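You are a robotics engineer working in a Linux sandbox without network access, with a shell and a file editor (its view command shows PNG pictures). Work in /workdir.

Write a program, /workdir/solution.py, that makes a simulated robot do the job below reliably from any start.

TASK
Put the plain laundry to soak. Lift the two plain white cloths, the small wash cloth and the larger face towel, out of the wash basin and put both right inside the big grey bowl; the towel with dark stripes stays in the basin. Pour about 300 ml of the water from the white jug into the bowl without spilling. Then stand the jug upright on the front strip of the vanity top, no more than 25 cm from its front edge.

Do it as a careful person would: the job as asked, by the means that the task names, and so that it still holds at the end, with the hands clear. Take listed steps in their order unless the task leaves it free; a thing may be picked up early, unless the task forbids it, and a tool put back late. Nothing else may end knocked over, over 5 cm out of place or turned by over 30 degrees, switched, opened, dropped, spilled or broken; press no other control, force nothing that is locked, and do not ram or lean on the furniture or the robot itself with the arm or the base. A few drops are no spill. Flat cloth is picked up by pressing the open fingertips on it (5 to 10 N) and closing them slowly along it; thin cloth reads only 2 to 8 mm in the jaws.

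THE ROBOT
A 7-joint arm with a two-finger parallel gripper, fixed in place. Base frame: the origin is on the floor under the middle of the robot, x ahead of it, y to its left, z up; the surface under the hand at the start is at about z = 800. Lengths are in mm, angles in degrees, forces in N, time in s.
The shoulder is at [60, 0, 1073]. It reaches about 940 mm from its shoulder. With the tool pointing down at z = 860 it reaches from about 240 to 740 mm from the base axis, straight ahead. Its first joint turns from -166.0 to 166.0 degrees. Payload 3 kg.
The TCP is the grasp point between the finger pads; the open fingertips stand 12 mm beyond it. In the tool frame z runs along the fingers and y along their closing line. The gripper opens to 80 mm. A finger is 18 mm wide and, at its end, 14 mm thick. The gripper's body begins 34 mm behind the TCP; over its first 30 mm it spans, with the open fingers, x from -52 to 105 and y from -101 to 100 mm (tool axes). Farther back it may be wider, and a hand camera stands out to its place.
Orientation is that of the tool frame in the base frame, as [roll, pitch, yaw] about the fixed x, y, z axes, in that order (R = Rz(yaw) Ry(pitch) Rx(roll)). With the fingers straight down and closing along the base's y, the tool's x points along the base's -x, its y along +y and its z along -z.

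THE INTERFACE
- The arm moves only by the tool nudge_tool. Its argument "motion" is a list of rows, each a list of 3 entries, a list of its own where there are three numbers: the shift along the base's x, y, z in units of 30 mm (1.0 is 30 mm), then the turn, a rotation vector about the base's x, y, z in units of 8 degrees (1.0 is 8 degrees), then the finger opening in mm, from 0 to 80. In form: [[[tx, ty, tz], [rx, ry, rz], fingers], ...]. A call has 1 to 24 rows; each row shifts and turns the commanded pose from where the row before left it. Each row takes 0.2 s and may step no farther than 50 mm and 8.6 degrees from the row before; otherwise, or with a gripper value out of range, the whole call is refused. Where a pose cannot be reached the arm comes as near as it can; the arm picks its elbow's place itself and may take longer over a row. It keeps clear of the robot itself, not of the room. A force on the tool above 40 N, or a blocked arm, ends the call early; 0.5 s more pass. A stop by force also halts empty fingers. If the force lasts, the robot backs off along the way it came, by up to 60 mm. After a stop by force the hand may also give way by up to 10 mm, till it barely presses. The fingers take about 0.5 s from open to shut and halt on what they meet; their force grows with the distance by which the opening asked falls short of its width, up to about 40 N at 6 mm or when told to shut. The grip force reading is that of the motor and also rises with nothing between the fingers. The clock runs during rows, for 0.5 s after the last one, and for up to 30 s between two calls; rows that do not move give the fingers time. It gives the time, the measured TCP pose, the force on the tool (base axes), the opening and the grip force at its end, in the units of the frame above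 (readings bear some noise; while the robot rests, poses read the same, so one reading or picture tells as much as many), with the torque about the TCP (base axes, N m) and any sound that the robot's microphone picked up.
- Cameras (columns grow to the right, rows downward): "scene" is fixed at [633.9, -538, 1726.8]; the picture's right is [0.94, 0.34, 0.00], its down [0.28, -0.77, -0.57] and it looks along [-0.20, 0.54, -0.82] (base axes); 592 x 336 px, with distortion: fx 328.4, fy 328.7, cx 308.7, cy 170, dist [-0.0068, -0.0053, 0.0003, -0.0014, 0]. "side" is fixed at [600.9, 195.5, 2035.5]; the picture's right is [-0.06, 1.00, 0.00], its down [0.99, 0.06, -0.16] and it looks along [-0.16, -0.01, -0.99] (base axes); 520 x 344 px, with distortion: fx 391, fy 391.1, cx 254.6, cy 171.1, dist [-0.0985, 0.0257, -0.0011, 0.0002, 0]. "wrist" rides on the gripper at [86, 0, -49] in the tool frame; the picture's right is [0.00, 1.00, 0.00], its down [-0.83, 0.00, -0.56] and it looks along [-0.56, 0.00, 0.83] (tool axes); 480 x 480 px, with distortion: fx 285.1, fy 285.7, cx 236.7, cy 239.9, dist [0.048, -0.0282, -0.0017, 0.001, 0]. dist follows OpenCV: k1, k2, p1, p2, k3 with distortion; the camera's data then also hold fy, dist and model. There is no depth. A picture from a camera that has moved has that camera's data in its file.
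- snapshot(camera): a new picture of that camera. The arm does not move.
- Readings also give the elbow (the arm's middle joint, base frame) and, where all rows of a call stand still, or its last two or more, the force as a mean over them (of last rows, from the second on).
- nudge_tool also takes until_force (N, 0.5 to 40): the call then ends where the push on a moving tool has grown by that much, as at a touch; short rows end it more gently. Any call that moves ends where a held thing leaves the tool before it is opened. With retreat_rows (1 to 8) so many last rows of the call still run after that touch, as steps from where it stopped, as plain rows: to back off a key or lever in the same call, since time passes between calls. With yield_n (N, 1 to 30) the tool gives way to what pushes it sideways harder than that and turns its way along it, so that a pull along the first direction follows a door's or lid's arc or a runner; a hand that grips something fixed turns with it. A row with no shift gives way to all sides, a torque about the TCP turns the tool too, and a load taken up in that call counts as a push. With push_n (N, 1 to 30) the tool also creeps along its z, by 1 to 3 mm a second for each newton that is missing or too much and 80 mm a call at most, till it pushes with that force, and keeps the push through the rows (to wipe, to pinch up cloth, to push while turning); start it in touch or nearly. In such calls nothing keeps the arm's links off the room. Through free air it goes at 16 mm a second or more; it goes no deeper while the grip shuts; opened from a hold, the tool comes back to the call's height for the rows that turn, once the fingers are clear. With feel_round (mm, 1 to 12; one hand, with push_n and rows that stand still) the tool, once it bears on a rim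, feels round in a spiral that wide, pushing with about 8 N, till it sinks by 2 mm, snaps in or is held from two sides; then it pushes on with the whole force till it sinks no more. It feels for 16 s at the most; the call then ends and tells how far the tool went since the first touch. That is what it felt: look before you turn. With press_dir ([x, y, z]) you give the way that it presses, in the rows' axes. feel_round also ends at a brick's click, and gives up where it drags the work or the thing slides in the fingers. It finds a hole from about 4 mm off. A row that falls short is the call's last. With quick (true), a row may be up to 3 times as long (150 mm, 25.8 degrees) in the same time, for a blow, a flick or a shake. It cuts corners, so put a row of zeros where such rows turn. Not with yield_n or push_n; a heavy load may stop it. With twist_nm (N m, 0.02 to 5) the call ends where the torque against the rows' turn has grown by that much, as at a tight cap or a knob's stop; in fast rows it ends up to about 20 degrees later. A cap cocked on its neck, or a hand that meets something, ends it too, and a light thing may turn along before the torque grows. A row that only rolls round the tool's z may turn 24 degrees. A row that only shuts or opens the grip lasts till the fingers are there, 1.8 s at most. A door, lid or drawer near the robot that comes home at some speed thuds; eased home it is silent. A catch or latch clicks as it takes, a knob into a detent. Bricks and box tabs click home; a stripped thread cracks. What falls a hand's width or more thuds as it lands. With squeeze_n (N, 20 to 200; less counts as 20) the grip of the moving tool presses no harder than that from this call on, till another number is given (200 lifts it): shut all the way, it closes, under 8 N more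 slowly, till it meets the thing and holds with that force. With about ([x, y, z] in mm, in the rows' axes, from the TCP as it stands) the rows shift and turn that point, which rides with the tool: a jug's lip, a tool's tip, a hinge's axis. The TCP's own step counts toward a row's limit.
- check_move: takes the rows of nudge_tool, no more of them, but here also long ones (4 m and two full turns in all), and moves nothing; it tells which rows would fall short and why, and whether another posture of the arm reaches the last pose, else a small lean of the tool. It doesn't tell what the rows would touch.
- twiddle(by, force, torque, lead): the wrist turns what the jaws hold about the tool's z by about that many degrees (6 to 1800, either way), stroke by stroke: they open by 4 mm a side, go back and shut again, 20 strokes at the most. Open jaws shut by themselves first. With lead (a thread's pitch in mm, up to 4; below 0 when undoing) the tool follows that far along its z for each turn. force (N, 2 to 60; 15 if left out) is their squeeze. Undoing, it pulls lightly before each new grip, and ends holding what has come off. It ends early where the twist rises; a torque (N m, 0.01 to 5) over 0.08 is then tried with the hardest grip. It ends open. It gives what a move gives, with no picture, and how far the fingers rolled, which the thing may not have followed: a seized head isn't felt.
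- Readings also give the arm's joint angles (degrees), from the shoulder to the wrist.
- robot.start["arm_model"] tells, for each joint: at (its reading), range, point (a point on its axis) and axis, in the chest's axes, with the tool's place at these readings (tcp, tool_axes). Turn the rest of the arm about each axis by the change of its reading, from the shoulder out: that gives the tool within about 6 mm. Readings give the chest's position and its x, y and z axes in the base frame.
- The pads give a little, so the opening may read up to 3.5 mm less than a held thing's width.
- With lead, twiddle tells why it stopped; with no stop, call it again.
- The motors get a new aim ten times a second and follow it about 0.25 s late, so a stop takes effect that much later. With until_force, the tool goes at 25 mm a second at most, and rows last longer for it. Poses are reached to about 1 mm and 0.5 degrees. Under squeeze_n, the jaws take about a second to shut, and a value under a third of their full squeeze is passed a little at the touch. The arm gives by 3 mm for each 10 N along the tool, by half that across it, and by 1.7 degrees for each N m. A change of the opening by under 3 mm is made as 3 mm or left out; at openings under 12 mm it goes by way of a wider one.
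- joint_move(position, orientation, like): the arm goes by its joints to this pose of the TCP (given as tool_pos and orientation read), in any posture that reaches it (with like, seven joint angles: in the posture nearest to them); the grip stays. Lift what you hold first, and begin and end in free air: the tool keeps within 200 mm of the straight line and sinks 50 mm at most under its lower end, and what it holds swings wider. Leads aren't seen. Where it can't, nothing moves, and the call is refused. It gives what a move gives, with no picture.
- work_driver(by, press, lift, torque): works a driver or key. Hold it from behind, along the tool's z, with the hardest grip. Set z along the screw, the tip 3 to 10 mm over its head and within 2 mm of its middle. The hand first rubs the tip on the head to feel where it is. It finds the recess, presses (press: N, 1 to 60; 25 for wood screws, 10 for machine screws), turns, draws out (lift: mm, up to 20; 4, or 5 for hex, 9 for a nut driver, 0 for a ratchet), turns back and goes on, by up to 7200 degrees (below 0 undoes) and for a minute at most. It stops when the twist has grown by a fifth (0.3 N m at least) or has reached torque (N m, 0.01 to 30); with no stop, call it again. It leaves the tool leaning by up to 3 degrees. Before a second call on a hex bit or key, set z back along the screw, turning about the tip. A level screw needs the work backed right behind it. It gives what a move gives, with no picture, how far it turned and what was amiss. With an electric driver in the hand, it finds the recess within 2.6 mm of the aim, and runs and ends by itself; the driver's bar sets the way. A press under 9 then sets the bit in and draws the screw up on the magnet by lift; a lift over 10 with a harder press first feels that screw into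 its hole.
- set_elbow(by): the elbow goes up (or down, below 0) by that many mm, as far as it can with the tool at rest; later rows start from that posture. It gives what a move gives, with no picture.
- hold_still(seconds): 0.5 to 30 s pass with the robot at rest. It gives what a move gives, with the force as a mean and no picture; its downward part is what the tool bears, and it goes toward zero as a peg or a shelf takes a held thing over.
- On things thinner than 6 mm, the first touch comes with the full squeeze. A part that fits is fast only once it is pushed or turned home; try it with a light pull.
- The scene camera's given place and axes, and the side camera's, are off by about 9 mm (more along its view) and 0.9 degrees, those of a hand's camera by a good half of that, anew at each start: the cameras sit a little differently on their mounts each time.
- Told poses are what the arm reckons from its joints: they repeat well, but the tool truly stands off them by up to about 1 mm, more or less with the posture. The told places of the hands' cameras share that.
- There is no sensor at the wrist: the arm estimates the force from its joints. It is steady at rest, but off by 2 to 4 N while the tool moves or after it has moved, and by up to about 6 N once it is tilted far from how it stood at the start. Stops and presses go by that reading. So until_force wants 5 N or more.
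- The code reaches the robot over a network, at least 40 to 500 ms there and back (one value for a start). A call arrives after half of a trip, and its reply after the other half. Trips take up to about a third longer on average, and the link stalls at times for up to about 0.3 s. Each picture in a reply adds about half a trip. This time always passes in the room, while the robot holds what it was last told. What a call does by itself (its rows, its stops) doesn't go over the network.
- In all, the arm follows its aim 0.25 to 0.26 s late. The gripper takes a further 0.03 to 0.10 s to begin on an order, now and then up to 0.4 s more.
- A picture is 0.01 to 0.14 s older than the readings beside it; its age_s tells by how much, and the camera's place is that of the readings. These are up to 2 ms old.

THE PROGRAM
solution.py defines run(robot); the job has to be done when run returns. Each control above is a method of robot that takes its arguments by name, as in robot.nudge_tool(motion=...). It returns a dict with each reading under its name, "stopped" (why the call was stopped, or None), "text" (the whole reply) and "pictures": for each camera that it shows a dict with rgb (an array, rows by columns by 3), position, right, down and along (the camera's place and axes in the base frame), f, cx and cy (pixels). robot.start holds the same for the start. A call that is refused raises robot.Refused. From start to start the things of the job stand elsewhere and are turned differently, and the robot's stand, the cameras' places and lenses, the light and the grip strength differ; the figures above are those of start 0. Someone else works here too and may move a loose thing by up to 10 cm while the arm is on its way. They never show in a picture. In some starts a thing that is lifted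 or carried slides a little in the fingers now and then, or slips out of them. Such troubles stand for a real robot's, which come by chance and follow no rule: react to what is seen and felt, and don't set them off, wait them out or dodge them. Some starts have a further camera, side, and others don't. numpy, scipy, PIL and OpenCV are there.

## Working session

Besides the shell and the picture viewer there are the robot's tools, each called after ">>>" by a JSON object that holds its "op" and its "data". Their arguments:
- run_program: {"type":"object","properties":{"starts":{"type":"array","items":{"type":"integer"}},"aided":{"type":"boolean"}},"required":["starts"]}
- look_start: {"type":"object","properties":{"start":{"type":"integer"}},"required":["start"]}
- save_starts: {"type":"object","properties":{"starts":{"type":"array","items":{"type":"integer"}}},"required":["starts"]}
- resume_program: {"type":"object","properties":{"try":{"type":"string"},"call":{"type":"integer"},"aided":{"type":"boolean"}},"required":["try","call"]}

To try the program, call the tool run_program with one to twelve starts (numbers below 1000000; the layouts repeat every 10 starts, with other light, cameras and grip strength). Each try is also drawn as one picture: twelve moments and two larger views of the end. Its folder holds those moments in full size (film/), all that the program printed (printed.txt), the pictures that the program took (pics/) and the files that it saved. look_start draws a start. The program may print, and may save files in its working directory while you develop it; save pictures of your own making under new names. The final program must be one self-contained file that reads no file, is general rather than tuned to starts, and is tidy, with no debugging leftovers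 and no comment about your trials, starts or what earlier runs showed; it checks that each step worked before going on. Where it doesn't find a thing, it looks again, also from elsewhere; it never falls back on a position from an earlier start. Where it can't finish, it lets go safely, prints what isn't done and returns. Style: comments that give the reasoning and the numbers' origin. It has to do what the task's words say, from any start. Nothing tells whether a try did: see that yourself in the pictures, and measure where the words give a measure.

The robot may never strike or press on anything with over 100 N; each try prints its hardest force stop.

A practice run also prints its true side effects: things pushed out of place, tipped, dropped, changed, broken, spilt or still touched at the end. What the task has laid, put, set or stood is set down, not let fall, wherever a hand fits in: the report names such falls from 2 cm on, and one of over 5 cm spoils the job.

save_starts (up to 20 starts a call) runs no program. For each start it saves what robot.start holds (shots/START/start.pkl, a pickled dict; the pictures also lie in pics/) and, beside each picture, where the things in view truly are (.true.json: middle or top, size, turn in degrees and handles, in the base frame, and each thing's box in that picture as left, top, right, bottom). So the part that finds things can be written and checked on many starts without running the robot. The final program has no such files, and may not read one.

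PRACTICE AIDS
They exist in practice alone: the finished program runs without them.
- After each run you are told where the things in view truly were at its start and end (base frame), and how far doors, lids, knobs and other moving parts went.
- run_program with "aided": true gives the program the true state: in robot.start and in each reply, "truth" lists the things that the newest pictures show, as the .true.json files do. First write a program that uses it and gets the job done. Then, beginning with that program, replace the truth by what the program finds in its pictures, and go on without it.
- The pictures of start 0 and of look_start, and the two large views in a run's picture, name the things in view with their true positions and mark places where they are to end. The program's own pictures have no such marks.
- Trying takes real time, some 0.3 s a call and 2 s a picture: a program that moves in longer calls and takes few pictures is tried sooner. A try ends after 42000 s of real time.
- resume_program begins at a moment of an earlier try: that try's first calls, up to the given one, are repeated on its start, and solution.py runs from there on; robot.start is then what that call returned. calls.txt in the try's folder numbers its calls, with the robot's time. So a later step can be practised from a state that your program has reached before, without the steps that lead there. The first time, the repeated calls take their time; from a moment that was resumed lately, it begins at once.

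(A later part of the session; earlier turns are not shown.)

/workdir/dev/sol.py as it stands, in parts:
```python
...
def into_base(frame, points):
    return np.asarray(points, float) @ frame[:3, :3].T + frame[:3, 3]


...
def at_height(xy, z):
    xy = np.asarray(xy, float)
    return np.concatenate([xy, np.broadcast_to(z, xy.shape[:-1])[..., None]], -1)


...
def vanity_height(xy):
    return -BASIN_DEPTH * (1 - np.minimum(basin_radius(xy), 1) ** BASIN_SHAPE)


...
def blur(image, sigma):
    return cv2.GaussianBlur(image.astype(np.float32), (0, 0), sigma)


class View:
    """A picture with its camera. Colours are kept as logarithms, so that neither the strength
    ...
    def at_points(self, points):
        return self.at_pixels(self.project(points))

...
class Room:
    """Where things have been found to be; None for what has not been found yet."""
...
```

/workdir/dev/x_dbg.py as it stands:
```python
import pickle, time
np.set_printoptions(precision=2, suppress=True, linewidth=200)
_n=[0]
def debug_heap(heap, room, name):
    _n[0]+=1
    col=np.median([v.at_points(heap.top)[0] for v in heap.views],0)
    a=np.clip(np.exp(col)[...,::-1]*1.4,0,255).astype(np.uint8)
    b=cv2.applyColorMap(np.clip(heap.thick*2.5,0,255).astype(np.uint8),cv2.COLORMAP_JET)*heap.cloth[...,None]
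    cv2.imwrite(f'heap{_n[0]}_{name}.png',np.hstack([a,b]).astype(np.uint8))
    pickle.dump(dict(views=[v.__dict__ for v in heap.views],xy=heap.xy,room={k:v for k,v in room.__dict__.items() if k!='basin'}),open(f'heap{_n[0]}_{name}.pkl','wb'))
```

```bash
cd /workdir; cat src/e_survey.py src/g_water.py
```

```text
# ------------------------------------------------------------------------------------------
# Step 1: survey
# ------------------------------------------------------------------------------------------

# Outline scores: things in plain view reach 0.7 to 0.9, clutter stays under 0.4.
FOUND = 0.5


def find_bowl(arm):
    """Looks down into the bowl, first where it was last seen. Gives that view."""
    room = arm.room

    def guesses():
        if room.bowl is not None:
            yield room.bowl[:3, 3]
        for camera in ("scene", "side"):
            if camera in arm.robot.start["pictures"]:
                score, bowl = match_bowl([arm.picture(camera)], [350, 0, room.top], 650)
                if score > FOUND:
                    yield bowl[:3, 3]
        yield from ring(520.0, [0, -45, 45, -90, 90], room.top)     # sweep the whole reach

    for place in guesses():
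        for _ in range(2):
            view = arm.look(place + [0, 0, 60], 520, arm.bearing(place), 15)
            score, bowl = match_bowl([view], place, 300) if view else (0, None)
            if score < FOUND:
                break
            if np.linalg.norm(bowl[:3, 3] - place) < 110:
                room.bowl = bowl
                return view
            place = bowl[:3, 3]             # seen at the picture's side: look straight at it
    raise GiveUp("the grey bowl was not found")


def aim_scene_camera(arm, view):
    """Corrects the fixed camera's aim so that it shows the bowl where the hand camera found it."""
    bowl = arm.room.bowl[:3, 3]
    for _ in range(3):
        score, seen = match_bowl([view], bowl, 110)
        if score < FOUND:
            return
        rays = into_frame(view.pose, np.array([seen[:3, 3], bowl]) + [0, 0, BOWL_HEIGHT])
        arm.scene_mount[3:] += np.degrees(np.cross(*rays) / np.linalg.norm(rays, axis=1).prod())
        view.remount(arm.scene_mount)


def follow_bowl(arm):
    """Notes any move of the bowl, and tells whether there was one. It goes by the fixed camera,
    which is good to 10 mm, as a load blocks the view of the hand's."""
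    room = arm.room
    score, now = match_bowl([arm.picture("scene")], room.bowl[:3, 3], 130)
    print("DBG follow", score, now[:3, 3] - room.bowl[:3, 3])
    moved = score > 0.4 and flat_distance(now, room.bowl) > 15      # 0.4: the arm hides a part
    if moved:
        room.bowl = now
    return moved


def find_vanity(arm, views):
    """Looks along the top beside the bowl till front edge and basin are both seen."""
    room = arm.room
    for along in (430, 250, 650, -430):
        _, edge = match_front_edge(views, room.bowl)
        view = arm.look(into_base(edge, [330, along, 0]), 640, heading(edge[:, 0]), 25)
        if view:
            views.append(view)
            if place_vanity(room, views):
                return
    raise GiveUp("the vanity's front edge and basin were not found")


def place_vanity(room, views):
    length, edge = match_front_edge(views, room.bowl)
    score, vanity = match_basin(views[1:], edge)
    print("DBG edge", length, score)
    found = length > 400 and score > 0.2    # the basin's rim is faint, white on white
    if found:
        room.vanity = vanity
    return found


def spot_jug(arm, view, near, reach):
    """The jug's foot if the view shows its rim over a free part of the top, else None.
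    Till the camera is calibrated, its error and the top's add up to 25 mm in height."""
    room = arm.room

    def free(places):
        local = into_frame(room.vanity, places)[..., :2]
        return ((local[..., 0] > 0) & (basin_radius(local) > 1)
                & (outside_bowl(room.bowl, places) > 30))

    score, foot = max((match_jug([view], [*near[:2], room.top + off], reach, 2.0, free)
                       for off in ([0] if arm.mount.any() else range(-24, 25, 8))),
                      key=lambda match: match[0])
    print("DBG spot", score, foot)
    return foot if score > FOUND else None


def search_jug(arm):
    """Looks down on the front of the top, stretch by stretch."""
    for along in (0, -220, 200, -600):
        place = into_base(arm.room.vanity, [170, along, 70])
        view = arm.look(place, 500, arm.bearing(place), 15)
        foot = spot_jug(arm, view, place, 330) if view else None
        if foot is not None:
            return foot
    raise GiveUp("the white jug was not found standing on the top")


def measure_jug(arm, foot, calibrate=False):
    """Looks into the jug from several sides. Notes its pose and gives the millilitres in it."""
    room = arm.room
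    # (distance, side, slant): at a slant of 27 degrees the far wall shows down to the bottom.
    stations = [(240, -50, 27), (240, 60, 27)]
    if calibrate:
        stations = [(430, 0, 12), (280, -45, 50), (240, -80, 27), (250, 20, 0), (240, 130, 27)]
    for attempt in range(4):
        foot = at_height(foot[:2], room.top)
        room.jug = pose(foot) if room.jug is None else pose(foot, room.jug[:3, :3])
        views = [arm.look(foot + [0, 0, 100], distance, arm.bearing(foot) + side + 15 * attempt,
                          slant) for distance, side, slant in stations]
        views = [view for view in views if view]
        feet = [spot_jug(arm, view, foot, 130) for view in views]
        if len(views) >= max(2, len(stations) - 1) and all(f is not None for f in feet):
            yaw, mount = 0.0, arm.mount
            for _ in range(2):          # the second fit knows where the spout is
                jug, mount, share = fit_rim(views, feet, yaw, mount, calibrate)
                score, yaw = jug_heading(views, jug[:3, 3])
                jug, feet = pose(jug[:3, 3], turn("z", yaw)), [jug[:3, 3]] * len(views)
            levels = [water_line(view, jug) for view in views
                      if abs(view.pose[2, 2] + np.cos(np.radians(27))) < 0.03]
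            levels = [level for level in levels if level is not None]
            print("DBG jug", jug[:3, 3], yaw, mount, "share", share, "head", score, levels)
            # Had it been moved between the views, one of them would not show the fitted rim.
            if share > 0.15 and score > 0.3 and levels and np.ptp(levels) < 3:
                room.jug, arm.mount = jug, mount
                return jug_volume(np.mean(levels))
        foot = search_jug(arm)
    raise GiveUp("the jug and its water level could not be measured")


def follow_jug(arm):
    """Makes sure by a glance that the jug still stands where the arm's paths allow for it."""
    foot = arm.room.jug[:3, 3]
    view = arm.look(foot + [0, 0, 100], 400, arm.bearing(foot), 20)
    seen = spot_jug(arm, view, foot, 130) if view else None
    print("DBG glance", None if seen is None else seen - foot)
    if seen is None or np.linalg.norm(seen - foot) > 8:
        measure_jug(arm, search_jug(arm) if seen is None else seen)


def survey(arm):
    room = arm.room
    views, overview = [find_bowl(arm)], arm.picture("scene")
    find_vanity(arm, views)
    foot = spot_jug(arm, views[-1], into_base(room.vanity, [170, 0, 0]), 400)
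    measure_jug(arm, search_jug(arm) if foot is None else foot, calibrate=True)
    # The jug's foot tells the top's height; with that and the camera's true mounting, the
    # first pictures give bowl and vanity to a few millimetres.
    room.top = room.jug[2, 3]
    for view in views:
        view.remount(arm.mount)
    _, room.bowl = match_bowl(views[:1], [*room.bowl[:2, 3], room.top], 40)
    if not place_vanity(room, views):
        find_vanity(arm, views)
    aim_scene_camera(arm, overview)


# ------------------------------------------------------------------------------------------
# Step 3: water
# ------------------------------------------------------------------------------------------

WANTED = 300.0
LIP = np.array([JUG_RIM + SPOUT, 0.0, JUG_HEIGHT])
JUG_OPENING = 36.0      # leaves 16 mm to each side of the wall, and 10 mm to the handle
JUG_BITES = 24.0, 14.0  # 24 leaves 8 mm from rim to hand; 14 lets the hand overhang the bowl
POUR_CLEARANCE = 28.0   # between the jug's lowest point and the bowl's rim
STRIP_MIDDLE = 125.0    # of the 250 mm front strip: jug and handle are then wholly within it
CARRY_PACE = {"mm": 25, "degrees": 5}   # gentle enough for the water to slosh by a few mm only
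# The jug's gauge: the millilitres that stay in it at a tilt. They follow from its cone, with the
# water standing 4 to 8 mm over the lip when it stops running.
STAYS, AT_TILT = [0, 66, 132, 208, 343, 600, 1000], [84.0, 77.1, 71.3, 65.3, 58.8, 47.0, 25.0]


def rim_grip(bite, side, flip):
    """The hand's pose in the jug frame. The round handle would swivel between flat pads, and
    the body is too wide for the jaws, so they take the wall from above, beside the handle. There
    the inner finger stays dry, and the weight bears on the pads' faces rather than on friction."""
    azimuth = 180 + 22 * side
    cone = np.degrees(np.arctan(JUG_SLOPE))
    height = JUG_HEIGHT - bite
    return pose(ring(JUG_INSIDE + JUG_SLOPE * height + JUG_WALL / 2, azimuth, height),
                turn("z", azimuth) @ turn("y", cone) @ turn("z", 90 * flip) @ DOWN)


def pouring(room, aim, tilt):
    """The jug's pose with its lip over the bowl's middle and its bottom just clear of the rim."""
    axes = turn("z", aim) @ turn("y", tilt)
    lip_over_bottom = max((axes @ (LIP - [JUG_INSIDE + JUG_WALL, 0, 0]))[2], 0)
    lip = room.bowl[:3, 3] + [0, 0, BOWL_HEIGHT + POUR_CLEARANCE + lip_over_bottom]
    return pose(lip - axes @ LIP, axes)


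def plan_pour(arm, tilt):
    """The grip, and the direction to pour in, that suit the arm best from taking to tilting."""
    room = arm.room
    options, plans, costs = [], [], []
    for bite, side, flip, aim in product(JUG_BITES, (1, -1), (1, -1), range(0, 360, 20)):
        grip = rim_grip(bite, side, flip)
        taking = [raised(room.jug, by) @ grip for by in (130, 0, BOWL_HEIGHT + POUR_CLEARANCE)]
        tilting = [pouring(room, aim, share * tilt) @ grip for share in (0, 0.5, 1)]
        options.append((grip, aim))
        plans.append(taking + tilting)
        costs.append(abs(split_pose(tilting[0])[6] - split_pose(taking[0])[6]) / 15 - 2 * bite)
    best = arm.choose(plans, costs, "take the jug and tilt it over the bowl", with_jug=False)
    print("DBG plan", best // 18, options[best][1] - heading(room.vanity[:, 0]), heading(room.jug[:, 0]) - heading(room.vanity[:, 0]))
    return options[best]


def check_hold(arm, hold):
    """The hold as it is now, as the jug may have slid; the old one if the picture is unclear."""
    seen, share = fit_hold(arm.picture(), arm.pose, hold)
    return seen if share > 0.5 else hold


def release_jug(arm):
    arm.grip(JUG_OPENING)
    arm.move([raised(arm.pose, 90)], mm=20)
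    arm.opening = 80.0


def set_jug_down(arm, stand):
    """Lowers the hand to the pose stand, till the top bears the jug, and lets go."""
    if arm.holding and arm.move([raised(stand, 15)], mm=20):
        arm.move([raised(stand, -6)], until_force=7)
    release_jug(arm)


def take_jug(arm, hold):
    """Grips the jug and lifts it clear of the top. Gives the hold as the camera then sees it,
    or None, with the jug standing and the hand clear, if it was not there or did not stay in."""
    room = arm.room
    grip = room.jug @ hold
    if not arm.travel(raised(grip, 130)):
        raise GiveUp("there is no free way to the jug")
    foot = spot_jug(arm, arm.picture(), room.jug[:3, 3], 130)
    if foot is None or np.linalg.norm(foot - room.jug[:3, 3]) > 7:
        return None
    arm.opening = JUG_OPENING
    # From 10 mm over the rim on, a touch can only mean that the jug is not where it was seen.
    if (arm.move([raised(grip, max(JUG_BITES) + FINGERTIP + 10)], mm=25)
            and arm.move([grip], until_force=8)):
        seen, share = fit_hold(arm.picture(), arm.pose, hold)
        if share > 0.4 and gap(seen, hold)[0] < 8:
            arm.grip(0)
            arm.way_back = [raised(grip, by) for by in (200, 25, -5)]
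            if arm.holding and arm.move([raised(grip, 20)], mm=7) and arm.width < 8:
                return check_hold(arm, seen)
    set_jug_down(arm, grip)
    return None


def stand_jug(arm, hold, abreast):
    """Stands the jug in the middle of the front strip, as nearly abreast of a place as it can."""
    room = arm.room
    hold = check_hold(arm, hold)
    level = (arm.pose @ np.linalg.inv(hold))[2, 3] - room.top
    along = into_frame(room.vanity, abreast)[1]
    jugs, costs = [], []
    for shift, spin in product(range(-120, 241, 40), range(-90, 91, 30)):
        foot = into_base(room.vanity, [STRIP_MIDDLE, along + shift, 0])
        if outside_bowl(room.bowl, foot) > HANDLE_OUT + 40:
            jugs.append(pose(foot, turn("z", spin) @ room.jug[:3, :3]))
            costs.append(abs(shift) / 20 + abs(spin) / 15)
    best = arm.choose([[raised(jug, by) @ hold for by in (level, 0, 90)] for jug in jugs], costs,
                      "stand the jug on the front strip", with_jug=False)
    if not arm.move([raised(jugs[best], level) @ hold], **CARRY_PACE) and arm.holding:
        raise GiveUp("the jug's way to the front strip was blocked")
    room.jug = jugs[best]
    set_jug_down(arm, room.jug @ check_hold(arm, hold))


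def tilt_over_bowl(arm, grip, hold, aim, tilt):
    """Carries the jug over the bowl, pours, and rights it. Gives the hold, and whether it has
    poured: it does not if the jug has slid so far from the intended grip as to need a new one."""
    room = arm.room
    start = pouring(room, aim, 0) @ hold
    if not arm.move([raised(arm.pose, start[2, 3] - arm.pose[2, 3]), start], **CARRY_PACE):
        return hold, False
    hold = check_hold(arm, hold)
    slid, turned = gap(hold, grip)
    if slid > 15 or turned > 15:
        return hold, False
    follow_bowl(arm)

    def tilt_through(first, last, per_row):
        return arm.move([pouring(room, aim, angle) @ hold for angle in np.linspace(
            first, last, int(abs(last - first) / per_row) + 2)[1:]], **CARRY_PACE)

    # Briskly till shortly before the water reaches the lip, then at 6 degrees a second, which
    # keeps the stream under 130 ml a second and within the spout. The last degrees are a move of
    # their own: it starts from the measured pose, and so takes out the arm's give.
    first_drop = np.interp(np.interp(-tilt, np.negative(AT_TILT), STAYS) + WANTED, STAYS, AT_TILT)
    poured = (tilt_through(0, first_drop - 9, 4) and tilt_through(first_drop - 9, tilt - 2, 1.2)
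              and tilt_through(tilt - 2, tilt, 1.2))
    if poured:
        arm.reading = arm.robot.hold_still(seconds=3.5)     # the stream dies away
        print("DBG tilt", tilt, np.degrees(np.arccos((arm.pose @ np.linalg.inv(hold))[2, 2])), np.degrees(np.arccos((arm.pose @ np.linalg.inv(check_hold(arm, hold)))[2, 2])), arm.reading["time"])
    reached = np.degrees(np.arccos(min((arm.pose @ np.linalg.inv(hold))[2, 2], 1)))
    if arm.holding and not tilt_through(reached, 0, 4.5) and arm.holding:
        raise GiveUp("the jug could not be righted")
    return hold, poured


def move_jug_aside(arm, spot):
    """Clears the forearm's way to a spot in the basin: 180 mm along the front strip, on the side
    away from the bowl, is wider than half the forearm and the jug with its handle."""
    room = arm.room
    side = np.sign((spot - room.bowl[:3, 3]) @ room.vanity[:3, 1])
    for _ in range(3):
        hold = take_jug(arm, plan_pour(arm, 0)[0])
        if hold is not None:
            stand_jug(arm, hold, spot + 180 * side * room.vanity[:3, 1])
        measure_jug(arm, room.jug[:3, 3])
        if hold is not None:
            return


def pour_water(arm):
    """Pours, stands the jug and reads its level, till the wanted amount is out of it."""
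    room = arm.room
    full = measure_jug(arm, room.jug[:3, 3])
    tilt = planned = np.interp(full - WANTED, STAYS, AT_TILT)
    for _ in range(6):
        grip, aim = plan_pour(arm, tilt)
        hold, poured = take_jug(arm, grip), False
        if hold is not None:
            hold, poured = tilt_over_bowl(arm, grip, hold, aim, tilt)
            if arm.holding:
                stand_jug(arm, hold, room.jug[:3, 3])
            else:
                release_jug(arm)
        # Finding its rim, round and at the right height, also shows that it stands upright.
        left = measure_jug(arm, room.jug[:3, 3])
        print("DBG poured", full, left, full - left, tilt)
        if full - left > WANTED - 30:           # 30 ml are twice the error of the readings
            return full - left
        if poured:
            tilt += planned - np.interp(left, STAYS, AT_TILT)
    raise GiveUp(f"only {full - left:.0f} ml could be poured")
```

```bash
cd /workdir; cat src/b_vision.py; ls dev runs; cat dev/h2.py
```

```text
# ------------------------------------------------------------------------------------------
# Pictures and outlines
# ------------------------------------------------------------------------------------------

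def blur(image, sigma):
    return cv2.GaussianBlur(image.astype(np.float32), (0, 0), sigma)


class View:
    """A picture with its camera. Colours are kept as logarithms, so that neither the strength
    of the light nor a colour cast changes the contrast of an edge.

    mount: how the camera truly sits against its told place (shift and turn, in its own axes).
    """

    def __init__(self, picture, mount=np.zeros(6), behind_open_jaws=False):
        u, _, vt = np.linalg.svd(np.array([picture[k] for k in ("right", "down", "along")]).T)
        self.told = pose(picture["position"], u @ vt)
        self.focal = np.array([picture["f"], picture.get("fy", picture["f"])])
        self.centre = np.array([picture["cx"], picture["cy"]])
        self.dist = np.array(picture.get("dist", np.zeros(5)), float)
        self.log = np.log(blur(np.asarray(picture["rgb"]), 0.6) + 6.0)   # 6: damps dark grain
        self.free = np.zeros(self.log.shape[:2], np.float32)
        self.free[2:-2, 2:-2] = 1
        if behind_open_jaws:            # they hide the two lower corners
            self.free[315:, :165] = self.free[315:, -165:] = 0
        self.remount(mount)

    def remount(self, mount):
        self.pose = self.told @ offset_pose(mount)
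        self.place = self.pose[:3, 3]

    def project(self, points):
        local = into_frame(self.pose, points)
        # Points far outside the picture are held at its side: the lens model folds back there.
        flat = np.clip(local[..., :2] / np.maximum(local[..., 2:], 1e-3), -1.3, 1.3)
        x, y = flat[..., 0], flat[..., 1]
        k1, k2, p1, p2, k3 = self.dist
        r2 = x * x + y * y
        gain = 1 + r2 * (k1 + r2 * (k2 + r2 * k3))
        bent = np.stack([x * gain + 2 * p1 * x * y + p2 * (r2 + 2 * x * x),
                         y * gain + 2 * p2 * x * y + p1 * (r2 + 2 * y * y)], -1)
        return bent * self.focal + self.centre

    def at_pixels(self, pixels):
        """Colours at a 2-D array of pixels, and which of them the camera sees."""
        pixels = pixels.astype(np.float32)
        colour = cv2.remap(self.log, pixels, None, cv2.INTER_CUBIC,
                           borderMode=cv2.BORDER_REPLICATE)
        return colour, cv2.remap(self.free, pixels, None, cv2.INTER_NEAREST) > 0

    def at_points(self, points):
        return self.at_pixels(self.project(points))

    def across(self, curve, offsets):
        """Colours along short lines (offsets in pixels) that cross a curve in space."""
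        pixels = self.project(curve)
        tangent = np.gradient(pixels, axis=0)
        normal = tangent[:, ::-1] * [1, -1] / (np.linalg.norm(tangent, axis=1)[:, None] + 1e-9)
        colour, seen = self.at_pixels(pixels[:, None] + normal[:, None] * offsets[:, None])
        return pixels, normal, colour, seen.all(1)


def edge_field(views, points):
    """Edge directions on a plane grid, as complex numbers of the doubled angle.

    Doubling makes light-to-dark and dark-to-light count alike. The length levels off at 1 for
    a slope over 1.5 % per cell, so a faint rim counts as much as the edge of a hard shadow.
    """
    total, count = 0j, 0
    for view in views:
        colour, seen = view.at_points(points)
        colour = blur(colour, 0.8)
        seen = ndimage.binary_erosion(seen, iterations=2)
        channels = colour.mean(-1), 1.5 * (colour[..., 0] - colour[..., 2])
        slopes = [dx + 1j * dy for dx, dy in map(np.gradient, channels)]
        field = sum(s * s for s in slopes) / (sum(abs(s) ** 2 for s in slopes) + 0.015 ** 2)
        total, count = total + field * seen, count + seen
    return total / np.maximum(count, 1)


def match_outline(views, curves, middle, reach, step, yaws=(0.0,), allowed=None):
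    """The level pose, within reach of middle and at its height, at which closed curves lie best
    along edges in the pictures. The score is 1 if they do so all round, and 0 for clutter."""
    cells = int(max(np.linalg.norm(c, axis=1).max() for c in curves) / step) + 2
    points = at_height(grid(middle[:2], (round(reach / step) + cells) * step, step), middle[2])
    field = edge_field(views, points)
    field = np.dstack([field.real, field.imag]).astype(np.float32)
    places = points[cells:-cells, cells:-cells]
    barred = 0.0 if allowed is None else ~allowed(places)
    lines = [c[:, 0] + 1j * c[:, 1] for c in curves]
    outline = np.concatenate(lines)
    tangent = np.concatenate([np.gradient(line) for line in lines])
    best = -np.inf, None
    for yaw in yaws:
        spin = np.exp(1j * np.radians(yaw))
        spots = np.round(outline * spin / step) + cells * (1 + 1j)
        doubled = -(tangent * spin / abs(tangent)) ** 2
        template = np.zeros((2 * cells + 1, 2 * cells + 1, 2), np.float32)
        np.add.at(template, (spots.real.astype(int), spots.imag.astype(int)),
                  np.c_[doubled.real, doubled.imag] / len(outline))
        scores = blur(cv2.matchTemplate(field, template, cv2.TM_CCORR), 0.6) - barred
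        spot = np.unravel_index(scores.argmax(), scores.shape)
        if scores[spot] > best[0]:
            best = scores[spot], pose(places[spot], turn("z", yaw))
    return best


def match_bowl(views, middle, reach):
    """The bowl, by the outer and the inner edge of its rim: coarsely at any turn, then finely."""
    rim = [bowl_outline(0.0), bowl_outline(BOWL_RIM)]
    _, rough = match_outline(views, rim, np.add(middle, [0, 0, BOWL_HEIGHT]), reach, 5.0,
                             np.arange(0, 180, 6))
    score, fine = match_outline(views, rim, rough[:3, 3], 12, 3.0,
                                heading(rough[:, 0]) + np.arange(-5, 6))
    return score, raised(fine, -BOWL_HEIGHT)


def match_jug(views, middle, reach, step, allowed=None):
    """The place of the jug's foot, by the circle of its rim."""
    circle = ring(JUG_RIM, np.arange(360))[:, :2]
    score, found = match_outline(views, [circle], np.add(middle, [0, 0, JUG_HEIGHT]), reach, step,
                                 allowed=allowed)
    return score, found[:3, 3] - [0, 0, JUG_HEIGHT]


def match_front_edge(views, bowl):
    """A frame on the vanity's front edge, x pointing over the top, and the length of it seen.

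    The edge is the longest straight line between robot and bowl along which dark floor turns
    into light top. It can be no nearer than 90 mm to the middle of either.
    """
    def search(yaws, middle, reach, step):
        best = 0.0, yaws[0], middle
        for yaw in yaws:
            frame = pose(bowl[:3, 3], turn("z", yaw))
            xy = grid([middle, 0], [reach, 650], step)[:, ::3]
            points = into_base(frame, at_height(xy, 0.0))
            rise = 0.0
            for view in views:
                colour, seen = view.at_points(points)
                red = colour[..., 0]
                rise = rise + (np.tanh((red[2:] - red[:-2]) / 0.5) * seen[2:] * seen[:-2]).sum(1)
            offsets = xy[1:-1, 0, 0]
            rise *= offsets > into_frame(frame, [0, 0, 0])[0] + 90
            best = max(best, (rise.max() * 3 * step, yaw, offsets[rise.argmax()]))
        return best

    length, yaw, offset = search(heading(bowl[:, 3]) + np.arange(-80, 81, 0.7), -260, 170, 5.0)
    _, yaw, offset = search(yaw + np.arange(-1.5, 1.6, 0.1), offset, 15, 1.5)
    return length, pose(bowl[:3, 3], turn("z", yaw)) @ pose([offset, 0, 0])


def match_basin(views, edge):
    """The vanity frame. The front edge leaves only the basin's place along it open."""
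    def in_line(places):
        return abs(into_frame(edge, places)[..., 0] - BASIN_MIDDLE[0]) < 25

    score, found = match_outline(views, [basin_outline()], into_base(edge, [*BASIN_MIDDLE, 0]),
                                 700, 3.0, [heading(edge[:, 0])], in_line)
    return score, edge @ pose([0, into_frame(edge, found[:3, 3])[1], 0])


# ------------------------------------------------------------------------------------------
# Measuring the jug
# ------------------------------------------------------------------------------------------

def rim_curve(degrees):
    spout = SPOUT * np.maximum(1 - np.hypot(wrapped(degrees), 5) / SPOUT_SPAN, 0) ** 2 / 0.78
    return ring(JUG_RIM + spout, degrees, JUG_HEIGHT)


def edge_strength(view, curve):
    """How sharply the colour changes across each point of a curve: 0 not at all, 1 clearly."""
    _, _, colour, seen = view.across(curve, np.array([-1.0, 1.0]))
    return np.tanh(np.linalg.norm(colour[:, 1] - colour[:, 0], axis=1) / 0.15) * seen


def rod_sides(view, axis):
    """The two edges that a camera sees of the handle's round rod."""
    side = np.cross(np.gradient(axis, axis=0), axis - view.place)
    side *= HANDLE_ROD / np.linalg.norm(side, axis=1)[:, None]
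    return axis + side, axis - side


def rim_line(view, curve, reach):
    """Finds the thin bright line of the rim within reach (pixels) of where it is expected.
    Gives the pixels, the directions across the line, and by how much it stands out."""
    offsets = np.arange(-reach - 2, reach + 2.01, 0.25)
    pixels, normal, colour, seen = view.across(curve, offsets)
    light = colour.mean(-1)
    ridge = light[:, 8:-8] - np.maximum(light[:, :-16], light[:, 16:])
    return pixels + normal * offsets[8:-8][ridge.argmax(1), None], normal, ridge.max(1) * seen


def jug_heading(views, foot):
    """Which way the spout points, by its bulge in the rim and the handle's top bar opposite."""
    bar = ring(np.linspace(JUG_RIM + 6, HANDLE_OUT - 5, 12), 180, HANDLE_TOP)
    spout = rim_curve(np.arange(-20, 21, 2))
    yaws = np.arange(-180.0, 180.0)
    scores = np.zeros(len(yaws))
    for i, yaw in enumerate(yaws):
        jug = pose(foot, turn("z", yaw))
        for view in views:
            sides = [edge_strength(view, s).mean() for s in rod_sides(view, into_base(jug, bar))]
            line = np.maximum(rim_line(view, into_base(jug, spout), 1)[2], 0)
            scores[i] += (sum(sides) + np.tanh(line / 0.05).mean()) / (3 * len(views))
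    scores = ndimage.gaussian_filter1d(scores, 1.0, mode="wrap")
    return scores.max(), yaws[scores.argmax()]


def fit_rim(views, feet, yaw, mount, free_mount):
    """Fits the jug's place to its rim line, and with free_mount the camera's mounting as well.
    feet tells where each view by itself shows the jug.

    The rim's known size gives its distance in each view; views from several sides, slants and
    distances agree on one place only if the camera's mounting is right. Gives the jug's pose,
    the mounting, and the least share of the rim that any view shows within a pixel of the fit.
    """
    jug = pose(np.mean(feet, axis=0), turn("z", yaw))
    rim = rim_curve(np.arange(45, 316, 3)) @ jug[:3, :3].T     # the round part only
    spread = np.array([4, 4, 7, 0.5, 0.5, 0.5])                # of the mounting, from the task
    values = np.r_[jug[:3, 3], mount] if free_mount else jug[:3, 3]

    def misses(values):
        for view in views:
            view.remount(values[3:] if free_mount else mount)
        return [((view.project(rim + values[:3]) - pixels) * normal).sum(1)[strength > 0.03]
                for view, (pixels, normal, strength) in zip(views, lines)]

    def residuals(values):
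        return np.concatenate(misses(values) + ([values[3:] / spread] if free_mount else []))

    for reach in (8, 4, 2):
        lines = [rim_line(view, rim + foot, reach) for view, foot in zip(views, feet)]
        if sum((line[2] > 0.03).sum() for line in lines) < 20:
            return jug, mount, 0.0
        values = least_squares(residuals, values, loss="soft_l1", f_scale=0.5).x
        share = min((abs(miss) < 1).sum() / len(rim) for miss in misses(values))
        feet = [values[:3]] * len(views)
    return pose(values[:3], jug[:3, :3]), values[3:] if free_mount else mount, share


def near_side(view, jug):
    """The edges that the hand camera sees of a jug in the fingers: both flanks of the cone, the
    near arcs of foot and rim, and the three straight stretches of the handle."""
    eye, foot = into_frame(jug, view.place), JUG_INSIDE + JUG_WALL
    half = np.degrees(np.arccos(min((foot + JUG_SLOPE * eye[2]) / np.linalg.norm(eye[:2]), 1)))
    arc, heights = heading(eye) + np.linspace(-half, half, 18), np.linspace(8, 120, 15)
    curves = [ring(foot + JUG_SLOPE * heights, flank, heights) for flank in arc[[0, -1]]]
    curves += [ring(foot, arc), ring(JUG_RIM + 1.1, arc, JUG_HEIGHT + 1.7)]     # the rim's bead
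    curves = [into_base(jug, curve) for curve in curves]
    for ends in ([[64, HANDLE_TOP], [82, HANDLE_TOP]], [[58, HANDLE_FOOT], [76, HANDLE_FOOT]],
                 [[HANDLE_OUT, 115], [HANDLE_OUT - 3, 55]]):
        out, up = np.linspace(*ends, 8).T
        curves += rod_sides(view, into_base(jug, ring(out, 180, up)))
    return curves


def nearest_edge(view, curve, reach):
    """The clearest edge within reach (pixels) of each point of a curve, near ones preferred.
    Gives the pixels, the directions across the curve, and where an edge was found."""
    offsets = np.arange(-reach - 1, reach + 1.01, 0.5)
    pixels, normal, colour, seen = view.across(curve, offsets)
    offsets = offsets[2:-2]
    step = (np.tanh(np.linalg.norm(colour[:, 4:] - colour[:, :-4], axis=-1) / 0.3)
            * np.exp(-(offsets / reach) ** 2))
    return pixels + normal * offsets[step.argmax(1), None], normal, seen & (step.max(1) > 0.06)


def fit_hold(view, hand, hold):
    """Corrects hold, the hand's pose in the jug frame, by the jug's edges in the hand camera.
    Also gives the share of the edges that lie within 1.5 pixels of the fit."""
    jug_in_hand = np.linalg.inv(hold)
    spread = np.array([5, 1.5, 5, 2, 5, 4])     # it can slide and turn along the pads, not across

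    def edges(values):
        return near_side(view, hand @ offset_pose(values) @ jug_in_hand)

    def misses(values):
        return np.concatenate([((view.project(curve) - pixels) * normal).sum(1)[found]
                               for curve, (pixels, normal, found) in zip(edges(values), seen)])

    values = np.zeros(6)
    for reach in (36, 24, 16, 10, 6, 4):
        seen = [nearest_edge(view, curve, reach) for curve in edges(values)]
        values = least_squares(lambda v: np.r_[misses(v), 2 * v / spread], values, loss="cauchy",
                               f_scale=reach / 3).x
    share = (abs(misses(values)) < 1.5).sum() / sum(len(curve) for curve in edges(values))
    print("DBG hold", values, share)
    return np.linalg.inv(offset_pose(values) @ jug_in_hand), share


def water_line(view, jug):
    """Height of the water above the jug's foot, read on the far wall, or None.

    Water tints the wall green. Lamp light and shade differ along red-blue, which the weights
    0.72 and 0.28 cancel, so shadows leave no step in this measure; water leaves one of 0.04.
    """
    heights = np.arange(130.0, -6.0, -0.5)[:, None]
    far_side = heading(jug[:3, 3] - view.place) + np.arange(-45, 45, 0.5)
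    wall = jug[:3, 3] + ring(JUG_INSIDE + JUG_SLOPE * heights, far_side, heights)
    colour, seen = view.at_points(wall)
    # Only what is seen through the mouth counts, not the near rim and the outside below it.
    share = (jug[2, 3] + JUG_HEIGHT - view.place[2]) / (wall[..., 2:] - view.place[2])
    at_mouth = view.place + (wall - view.place) * share - jug[:3, 3]
    seen &= np.linalg.norm(at_mouth[..., :2], axis=-1) < JUG_RIM - 5
    tint = colour @ np.array([-0.72, 1.0, -0.28])
    step = (ndimage.gaussian_filter1d(tint, 2.2, axis=0, order=1) * seen).mean(1)
    return heights[step.argmax(), 0] if step.max() > 0.0015 else None


def jug_volume(level):
    """Millilitres under a level, the jug being a cone."""
    low, high = JUG_INSIDE + JUG_SLOPE * np.array([JUG_FLOOR, max(level, JUG_FLOOR)])
    return np.pi * (high ** 3 - low ** 3) / (3 * JUG_SLOPE) / 1000


dev:
b1.py
c0.py
c1.py
c2.py
ed.py
h1.py
h2.py
j1.py
j2.py
j3.py
j4.py
k1.py
kin0.py
lib0.py
m0.npy
mock.py
mont.py
mp.py
mp2.py
p1.py
sol.py
t1.py
t2.py
t3.py
t4.py
t5.py
truth.py
vis0.py
x_collect.py
x_dbg.py
x_elbow.py
x_jug.py
x_laundry.py
x_quiet.py

runs:
002_start0
003_start0
004_start0
005_start0
006_start0
006_start1
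006_start2
006_start3
006_start4
006_start5
006_start6
006_start7
006_start8
006_start9
007_start10
007_start11
007_start12
007_start13
007_start14
007_start15
007_start16
007_start17
007_start18
007_start19
007_start27
007_start4
008_start10
008_start12
008_start16
008_start17
008_start19
009_start0
010_start10
010_start12
010_start17
010_start19
import sys,glob; sys.path.insert(0,'/workdir/dev')
from sol import *
P=dict(r0=50.6,rt=59.5,zt=145.,ho=93.,hf=88.,ht=132.,hb=42.,rod=5.5)
def jug_edges(view,jug,P=P):
    eye=into_frame(jug,view.place);sl=(P['rt']-P['r0'])/145
    half=np.degrees(np.arccos(min((P['r0']+sl*eye[2])/np.linalg.norm(eye[:2]),1)))
    z=np.linspace(8,120,15);near=heading(eye)
    curves=[ring(P['r0']+sl*z,near+s*half,z) for s in(-1,1)]+[ring(P['r0'],near+np.linspace(-half,half,15),0),ring(P['rt'],near+np.linspace(-half,half,20),P['zt'])]
    curves=[into_base(jug,c) for c in curves]
    for a,b in(((-64,P['ht']),(-82,P['ht'])),((-P['ho'],115),(-P['hf'],55)),((-76,P['hb']),(-58,P['hb']))):
        l=np.linspace(a,b,8);axis=into_base(jug,np.c_[l[:,0],0*l[:,0],l[:,1]])
        side=np.cross(np.gradient(axis,axis=0),axis-view.place);side*=P['rod']/np.linalg.norm(side,axis=1)[:,None]
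        curves+=[axis+side,axis-side]
    return curves
def edge_near(view,curve,reach):
    offsets=np.arange(-reach-1,reach+1.01,0.5)
    pixels,normal,colour,seen=view.across(curve,offsets)
    step=np.linalg.norm(colour[:,4:]-colour[:,:-4],axis=-1)
    step=np.tanh(step/0.3)*np.exp(-(offsets[2:-2]/reach)**2)
    return pixels+normal*offsets[2:-2][step.argmax(1),None],normal,(step.max(1)>0.06)&seen
def moved(tool,jug,v): return tool@pose(v[:3],Rotation.from_rotvec(v[3:],degrees=True).as_matrix())@np.linalg.inv(tool)@jug
def fit(view,tool,jug,v=np.zeros(6)):
    spread=np.array([5,1.5,5,2,5,4.])
    def miss(v): return np.concatenate([((view.project(c)-p)*n).sum(1)[ok] for c,(p,n,ok) in zip(jug_edges(view,moved(tool,jug,v)),lines)])
    for reach in(24,16,10,6,4):
        lines=[edge_near(view,c,reach) for c in jug_edges(view,moved(tool,jug,v))]
        v=least_squares(lambda v:np.r_[miss(v),2*v/spread],v,loss='cauchy',f_scale=reach/3).x
    return v,(abs(miss(v))<1.5).sum()/113,lines
if __name__=='__main__':
  data=[]
  for d in sorted(glob.glob('/workdir/runs/007_start*/jug.pkl')):
    for e in pickle.load(open(d,'rb')):
        if e['tag'] in('astride','lifted','over'): data.append((d[23:25],e['tag'],View(e['pic'],e['mount']),e['tool'],e['jug'] if e['tag']=='astride' else e['tool']@np.linalg.inv(e['hold'])))
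  A=[x for x in data if x[1]=='astride'];ks=list(P)
  for reach in(14,8,5,3):
    L=[[edge_near(x[2],c,reach) for c in jug_edges(x[2],x[4])] for x in A]
    r=least_squares(lambda p:np.concatenate([((x[2].project(c)-q)*n).sum(1)[ok] for x,l in zip(A,L) for c,(q,n,ok) in zip(jug_edges(x[2],x[4],dict(zip(ks,p))),l)]),[P[k] for k in ks],loss='soft_l1')
    P.update(zip(ks,r.x))
  print({k:round(float(v),1) for k,v in P.items()});ims=[]
  for s,tag,view,tool,jug in data:
    t=time.time();v,sh,lines=fit(view,tool,jug);print(s if tag=='astride' else '',v.round(1),'%.2f'%sh,end='\n' if tag=='over' else '')
    if tag=='over':
        im=np.clip(np.exp(view.log)[...,::-1]*1.4,0,255).astype(np.uint8).copy()
        for c in jug_edges(view,moved(tool,jug,v)):
            for p in view.project(c): cv2.circle(im,tuple(np.round(p).astype(int)),1,(0,255,0),-1)
        ims.append(im)
  print(time.time()-t);cv2.imwrite('/workdir/view/m.png',np.hstack(ims[5:8]))
```

```bash
cd /workdir; ls runs/010_start*/ | head -80; cat dev/mp2.py; cat dev/t5.py | head -40; python dev/mp2.py 2>&1 | tail -1
```

```text
runs/010_start10/:
calls.txt
film
film.png
heap1_basin.pkl
heap1_basin.png
heap2_bowl.pkl
heap2_bowl.png
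heap3_basin.pkl
heap3_basin.png
heap4_bowl.pkl
heap4_bowl.png
heap5_basin.pkl
heap5_basin.png
log.txt
pics
printed.txt
solution.py

runs/010_start12/:
calls.txt
film
film.png
heap1_basin.pkl
heap1_basin.png
heap2_bowl.pkl
heap2_bowl.png
heap3_basin.pkl
heap3_basin.png
heap4_bowl.pkl
heap4_bowl.png
heap5_basin.pkl
heap5_basin.png
log.txt
pics
printed.txt
solution.py

runs/010_start17/:
calls.txt
film
film.png
heap1_basin.pkl
heap1_basin.png
heap2_bowl.pkl
heap2_bowl.png
heap3_basin.pkl
heap3_basin.png
heap4_bowl.pkl
heap4_bowl.png
heap5_basin.pkl
heap5_basin.png
log.txt
pics
printed.txt
solution.py

runs/010_start19/:
calls.txt
film
film.png
heap1_basin.pkl
heap1_basin.png
heap2_bowl.pkl
heap2_bowl.png
heap3_basin.pkl
heap3_basin.png
heap4_bowl.pkl
heap4_bowl.png
heap5_basin.pkl
heap5_basin.png
log.txt
pics
printed.txt
solution.py
import sys,glob,cv2,numpy as np
# montage of pictures resized to a common height
h=int(sys.argv[1]);W=int(sys.argv[2]);fs=sys.argv[3:]
ims=[]
for f in fs:
    i=cv2.imread(f);s=h/i.shape[0];i=cv2.resize(i,None,fx=s,fy=s,interpolation=cv2.INTER_CUBIC if s>1 else cv2.INTER_AREA)
    i=(255*(i/255.)**0.75).astype(np.uint8)
    cv2.putText(i,f.split('/')[-1][:-4],(4,16),0,0.55,(0,255,255),1);ims.append(i)
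rows=[[]]
for i in ims:
    if sum(j.shape[1] for j in rows[-1])+i.shape[1]>W: rows.append([])
    rows[-1].append(i)
rows=[np.hstack(r) for r in rows];w=max(r.shape[1] for r in rows)
cv2.imwrite('/workdir/view/m.png',np.vstack([np.pad(r,((0,0),(0,w-r.shape[1]),(0,0))) for r in rows]))
import sys,glob; sys.path.insert(0,'/workdir/dev')
import sol; from sol import *; from vis0 import loadpic
sc=[]
sol.print=lambda *a: sc.append(a[1]) if a[0]=='DBG spot' else (print(*a[1:],end=' ') if a[0]=='DBG follow' else None)
for d in sorted(glob.glob('/workdir/runs/007_start*')):
    class Rb: start=pickle.load(open('/workdir/shots/0/start.pkl','rb'))
    room=Room();arm=Arm(Rb,room);sc.clear()
    vs=[View(loadpic(f),on_hand=True) for f in sorted(glob.glob(d+'/pics/*wrist.png'))[1:8]]
    ss=[loadpic(f) for f in sorted(glob.glob(d+'/pics/*scene.png'))]
    _,b=match_bowl([View(ss[1])],[350,0,800],650);_,room.bowl=match_bowl(vs[:1],b[:3,3],300);place_vanity(room,vs[:2])
    foot=spot_jug(arm,vs[1],into_base(room.vanity,[170,0,0]),400);views=vs[2:]
    feet=[spot_jug(arm,v,foot,130) for v in views];yaw,mount=0,np.zeros(6)
    for _ in range(2):
        jug,mount,share=fit_rim(views,feet,yaw,mount,True);score,yaw=jug_heading(views,jug[:3,3]);feet=[jug[:3,3]]*5
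    print(d[-2:],np.array(sc),jug[:3,3],yaw,'%.2f'%share,mount,end=' ')
    room.top=jug[2,3];vs[0].remount(mount);_,room.bowl=match_bowl(vs[:1],[*room.bowl[:2,3],room.top],40)
    aim_scene_camera(arm,View(ss[2]));arm.picture=lambda c:View(ss[-1],arm.scene_mount);follow_bowl(arm);print()
IndexError: list index out of range
```

```bash
cd /workdir; python dev/mp2.py 300 1250 runs/010_start1[0279]/heap[24]_bowl.png
```

```text
(no output)
```

View /workdir/view/m.png

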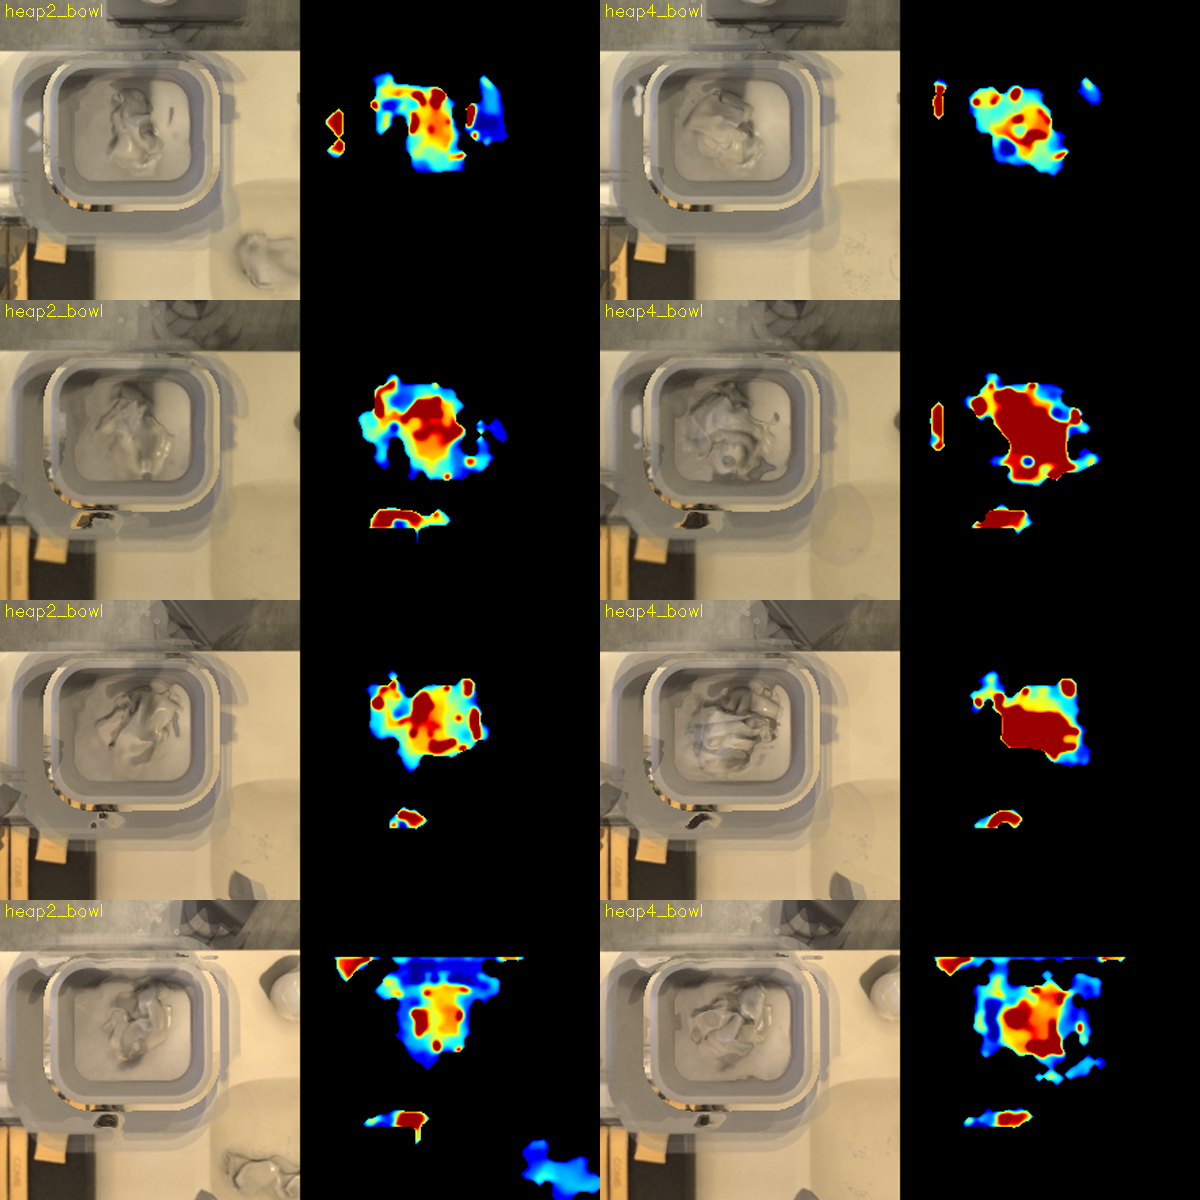

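```bash
cd /workdir; cat src/*.py dev/x_dbg.py > dev/sol.py; cat > dev/s1.py <<'EOF'
import sys,glob; sys.path.insert(0,'/workdir/dev')
import sol; from sol import *
def load(f):
    d=pickle.load(open(f,'rb'));room=Room();room.__dict__.update(d['room'])
    views=[]
    for v in d['views']:
        w=View.__new__(View);w.__dict__.update(v);views.append(w)
    return views,room,d['xy']
def volume(views,ground,highest,eps=0.022):
    rays = np.mean([view.place for view in views], axis=0) - ground
    rays /= rays[..., 2:]
    lifts = np.arange(-6.0, highest, 3.0)
    A,B=[],[]
    for lift in lifts:
        edges = []
        for view in views:
            colour, seen = view.at_points(ground + lift * rays)
            dx, dy = np.gradient(blur(colour.mean(-1), 0.6))
            edges.append((dx + 1j * dy) * seen / np.sqrt(dx * dx + dy * dy + eps ** 2))
        pairs=[(a * b.conj()).real for a, b in combinations(edges, 2)]
        A.append(blur(np.mean(pairs, 0),1.7))
        B.append(np.min([blur(p,1.7) for p in pairs],0))
    return lifts,rays,np.array(A),np.array(B)
def cm(x,m,s=2.5): return (cv2.applyColorMap(np.clip(x*s,0,255).astype(np.uint8),cv2.COLORMAP_JET)*m[...,None]).astype(np.uint8)
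if __name__=='__main__':
  rows=[]
  for f in sys.argv[1:]:
    views,room,xy=load(f);bare=into_base(room.vanity, at_height(xy, vanity_height(xy)))
    lifts,rays,A,B=volume(views,bare,110 if 'basin' in f else 200)
    ims=[np.clip(np.exp(v.at_points(bare)[0])[...,::-1]*1.5,0,255).astype(np.uint8) for v in views[:2]]
    ims.append(cm(lifts[A.argmax(0)],A.max(0)-np.median(A,0)>0.12))
    ims.append(cm(lifts[B.argmax(0)],B.max(0)-np.maximum(np.median(B,0),0)>0.08))
    ims.append(cm(lifts[B.argmax(0)],B.max(0)-np.maximum(B[:5].max(0),0)>0.08))
    rows.append(np.hstack(ims))
  cv2.imwrite('/workdir/view/m.png',cv2.resize(np.vstack(rows),None,fx=1.3,fy=1.3,interpolation=cv2.INTER_NEAREST))
EOF
python dev/s1.py runs/010_start10/heap[135]_basin.pkl runs/010_start1[27]/heap3_basin.pkl runs/010_start19/heap[35]_basin.pkl
```

```text
(no output)
```

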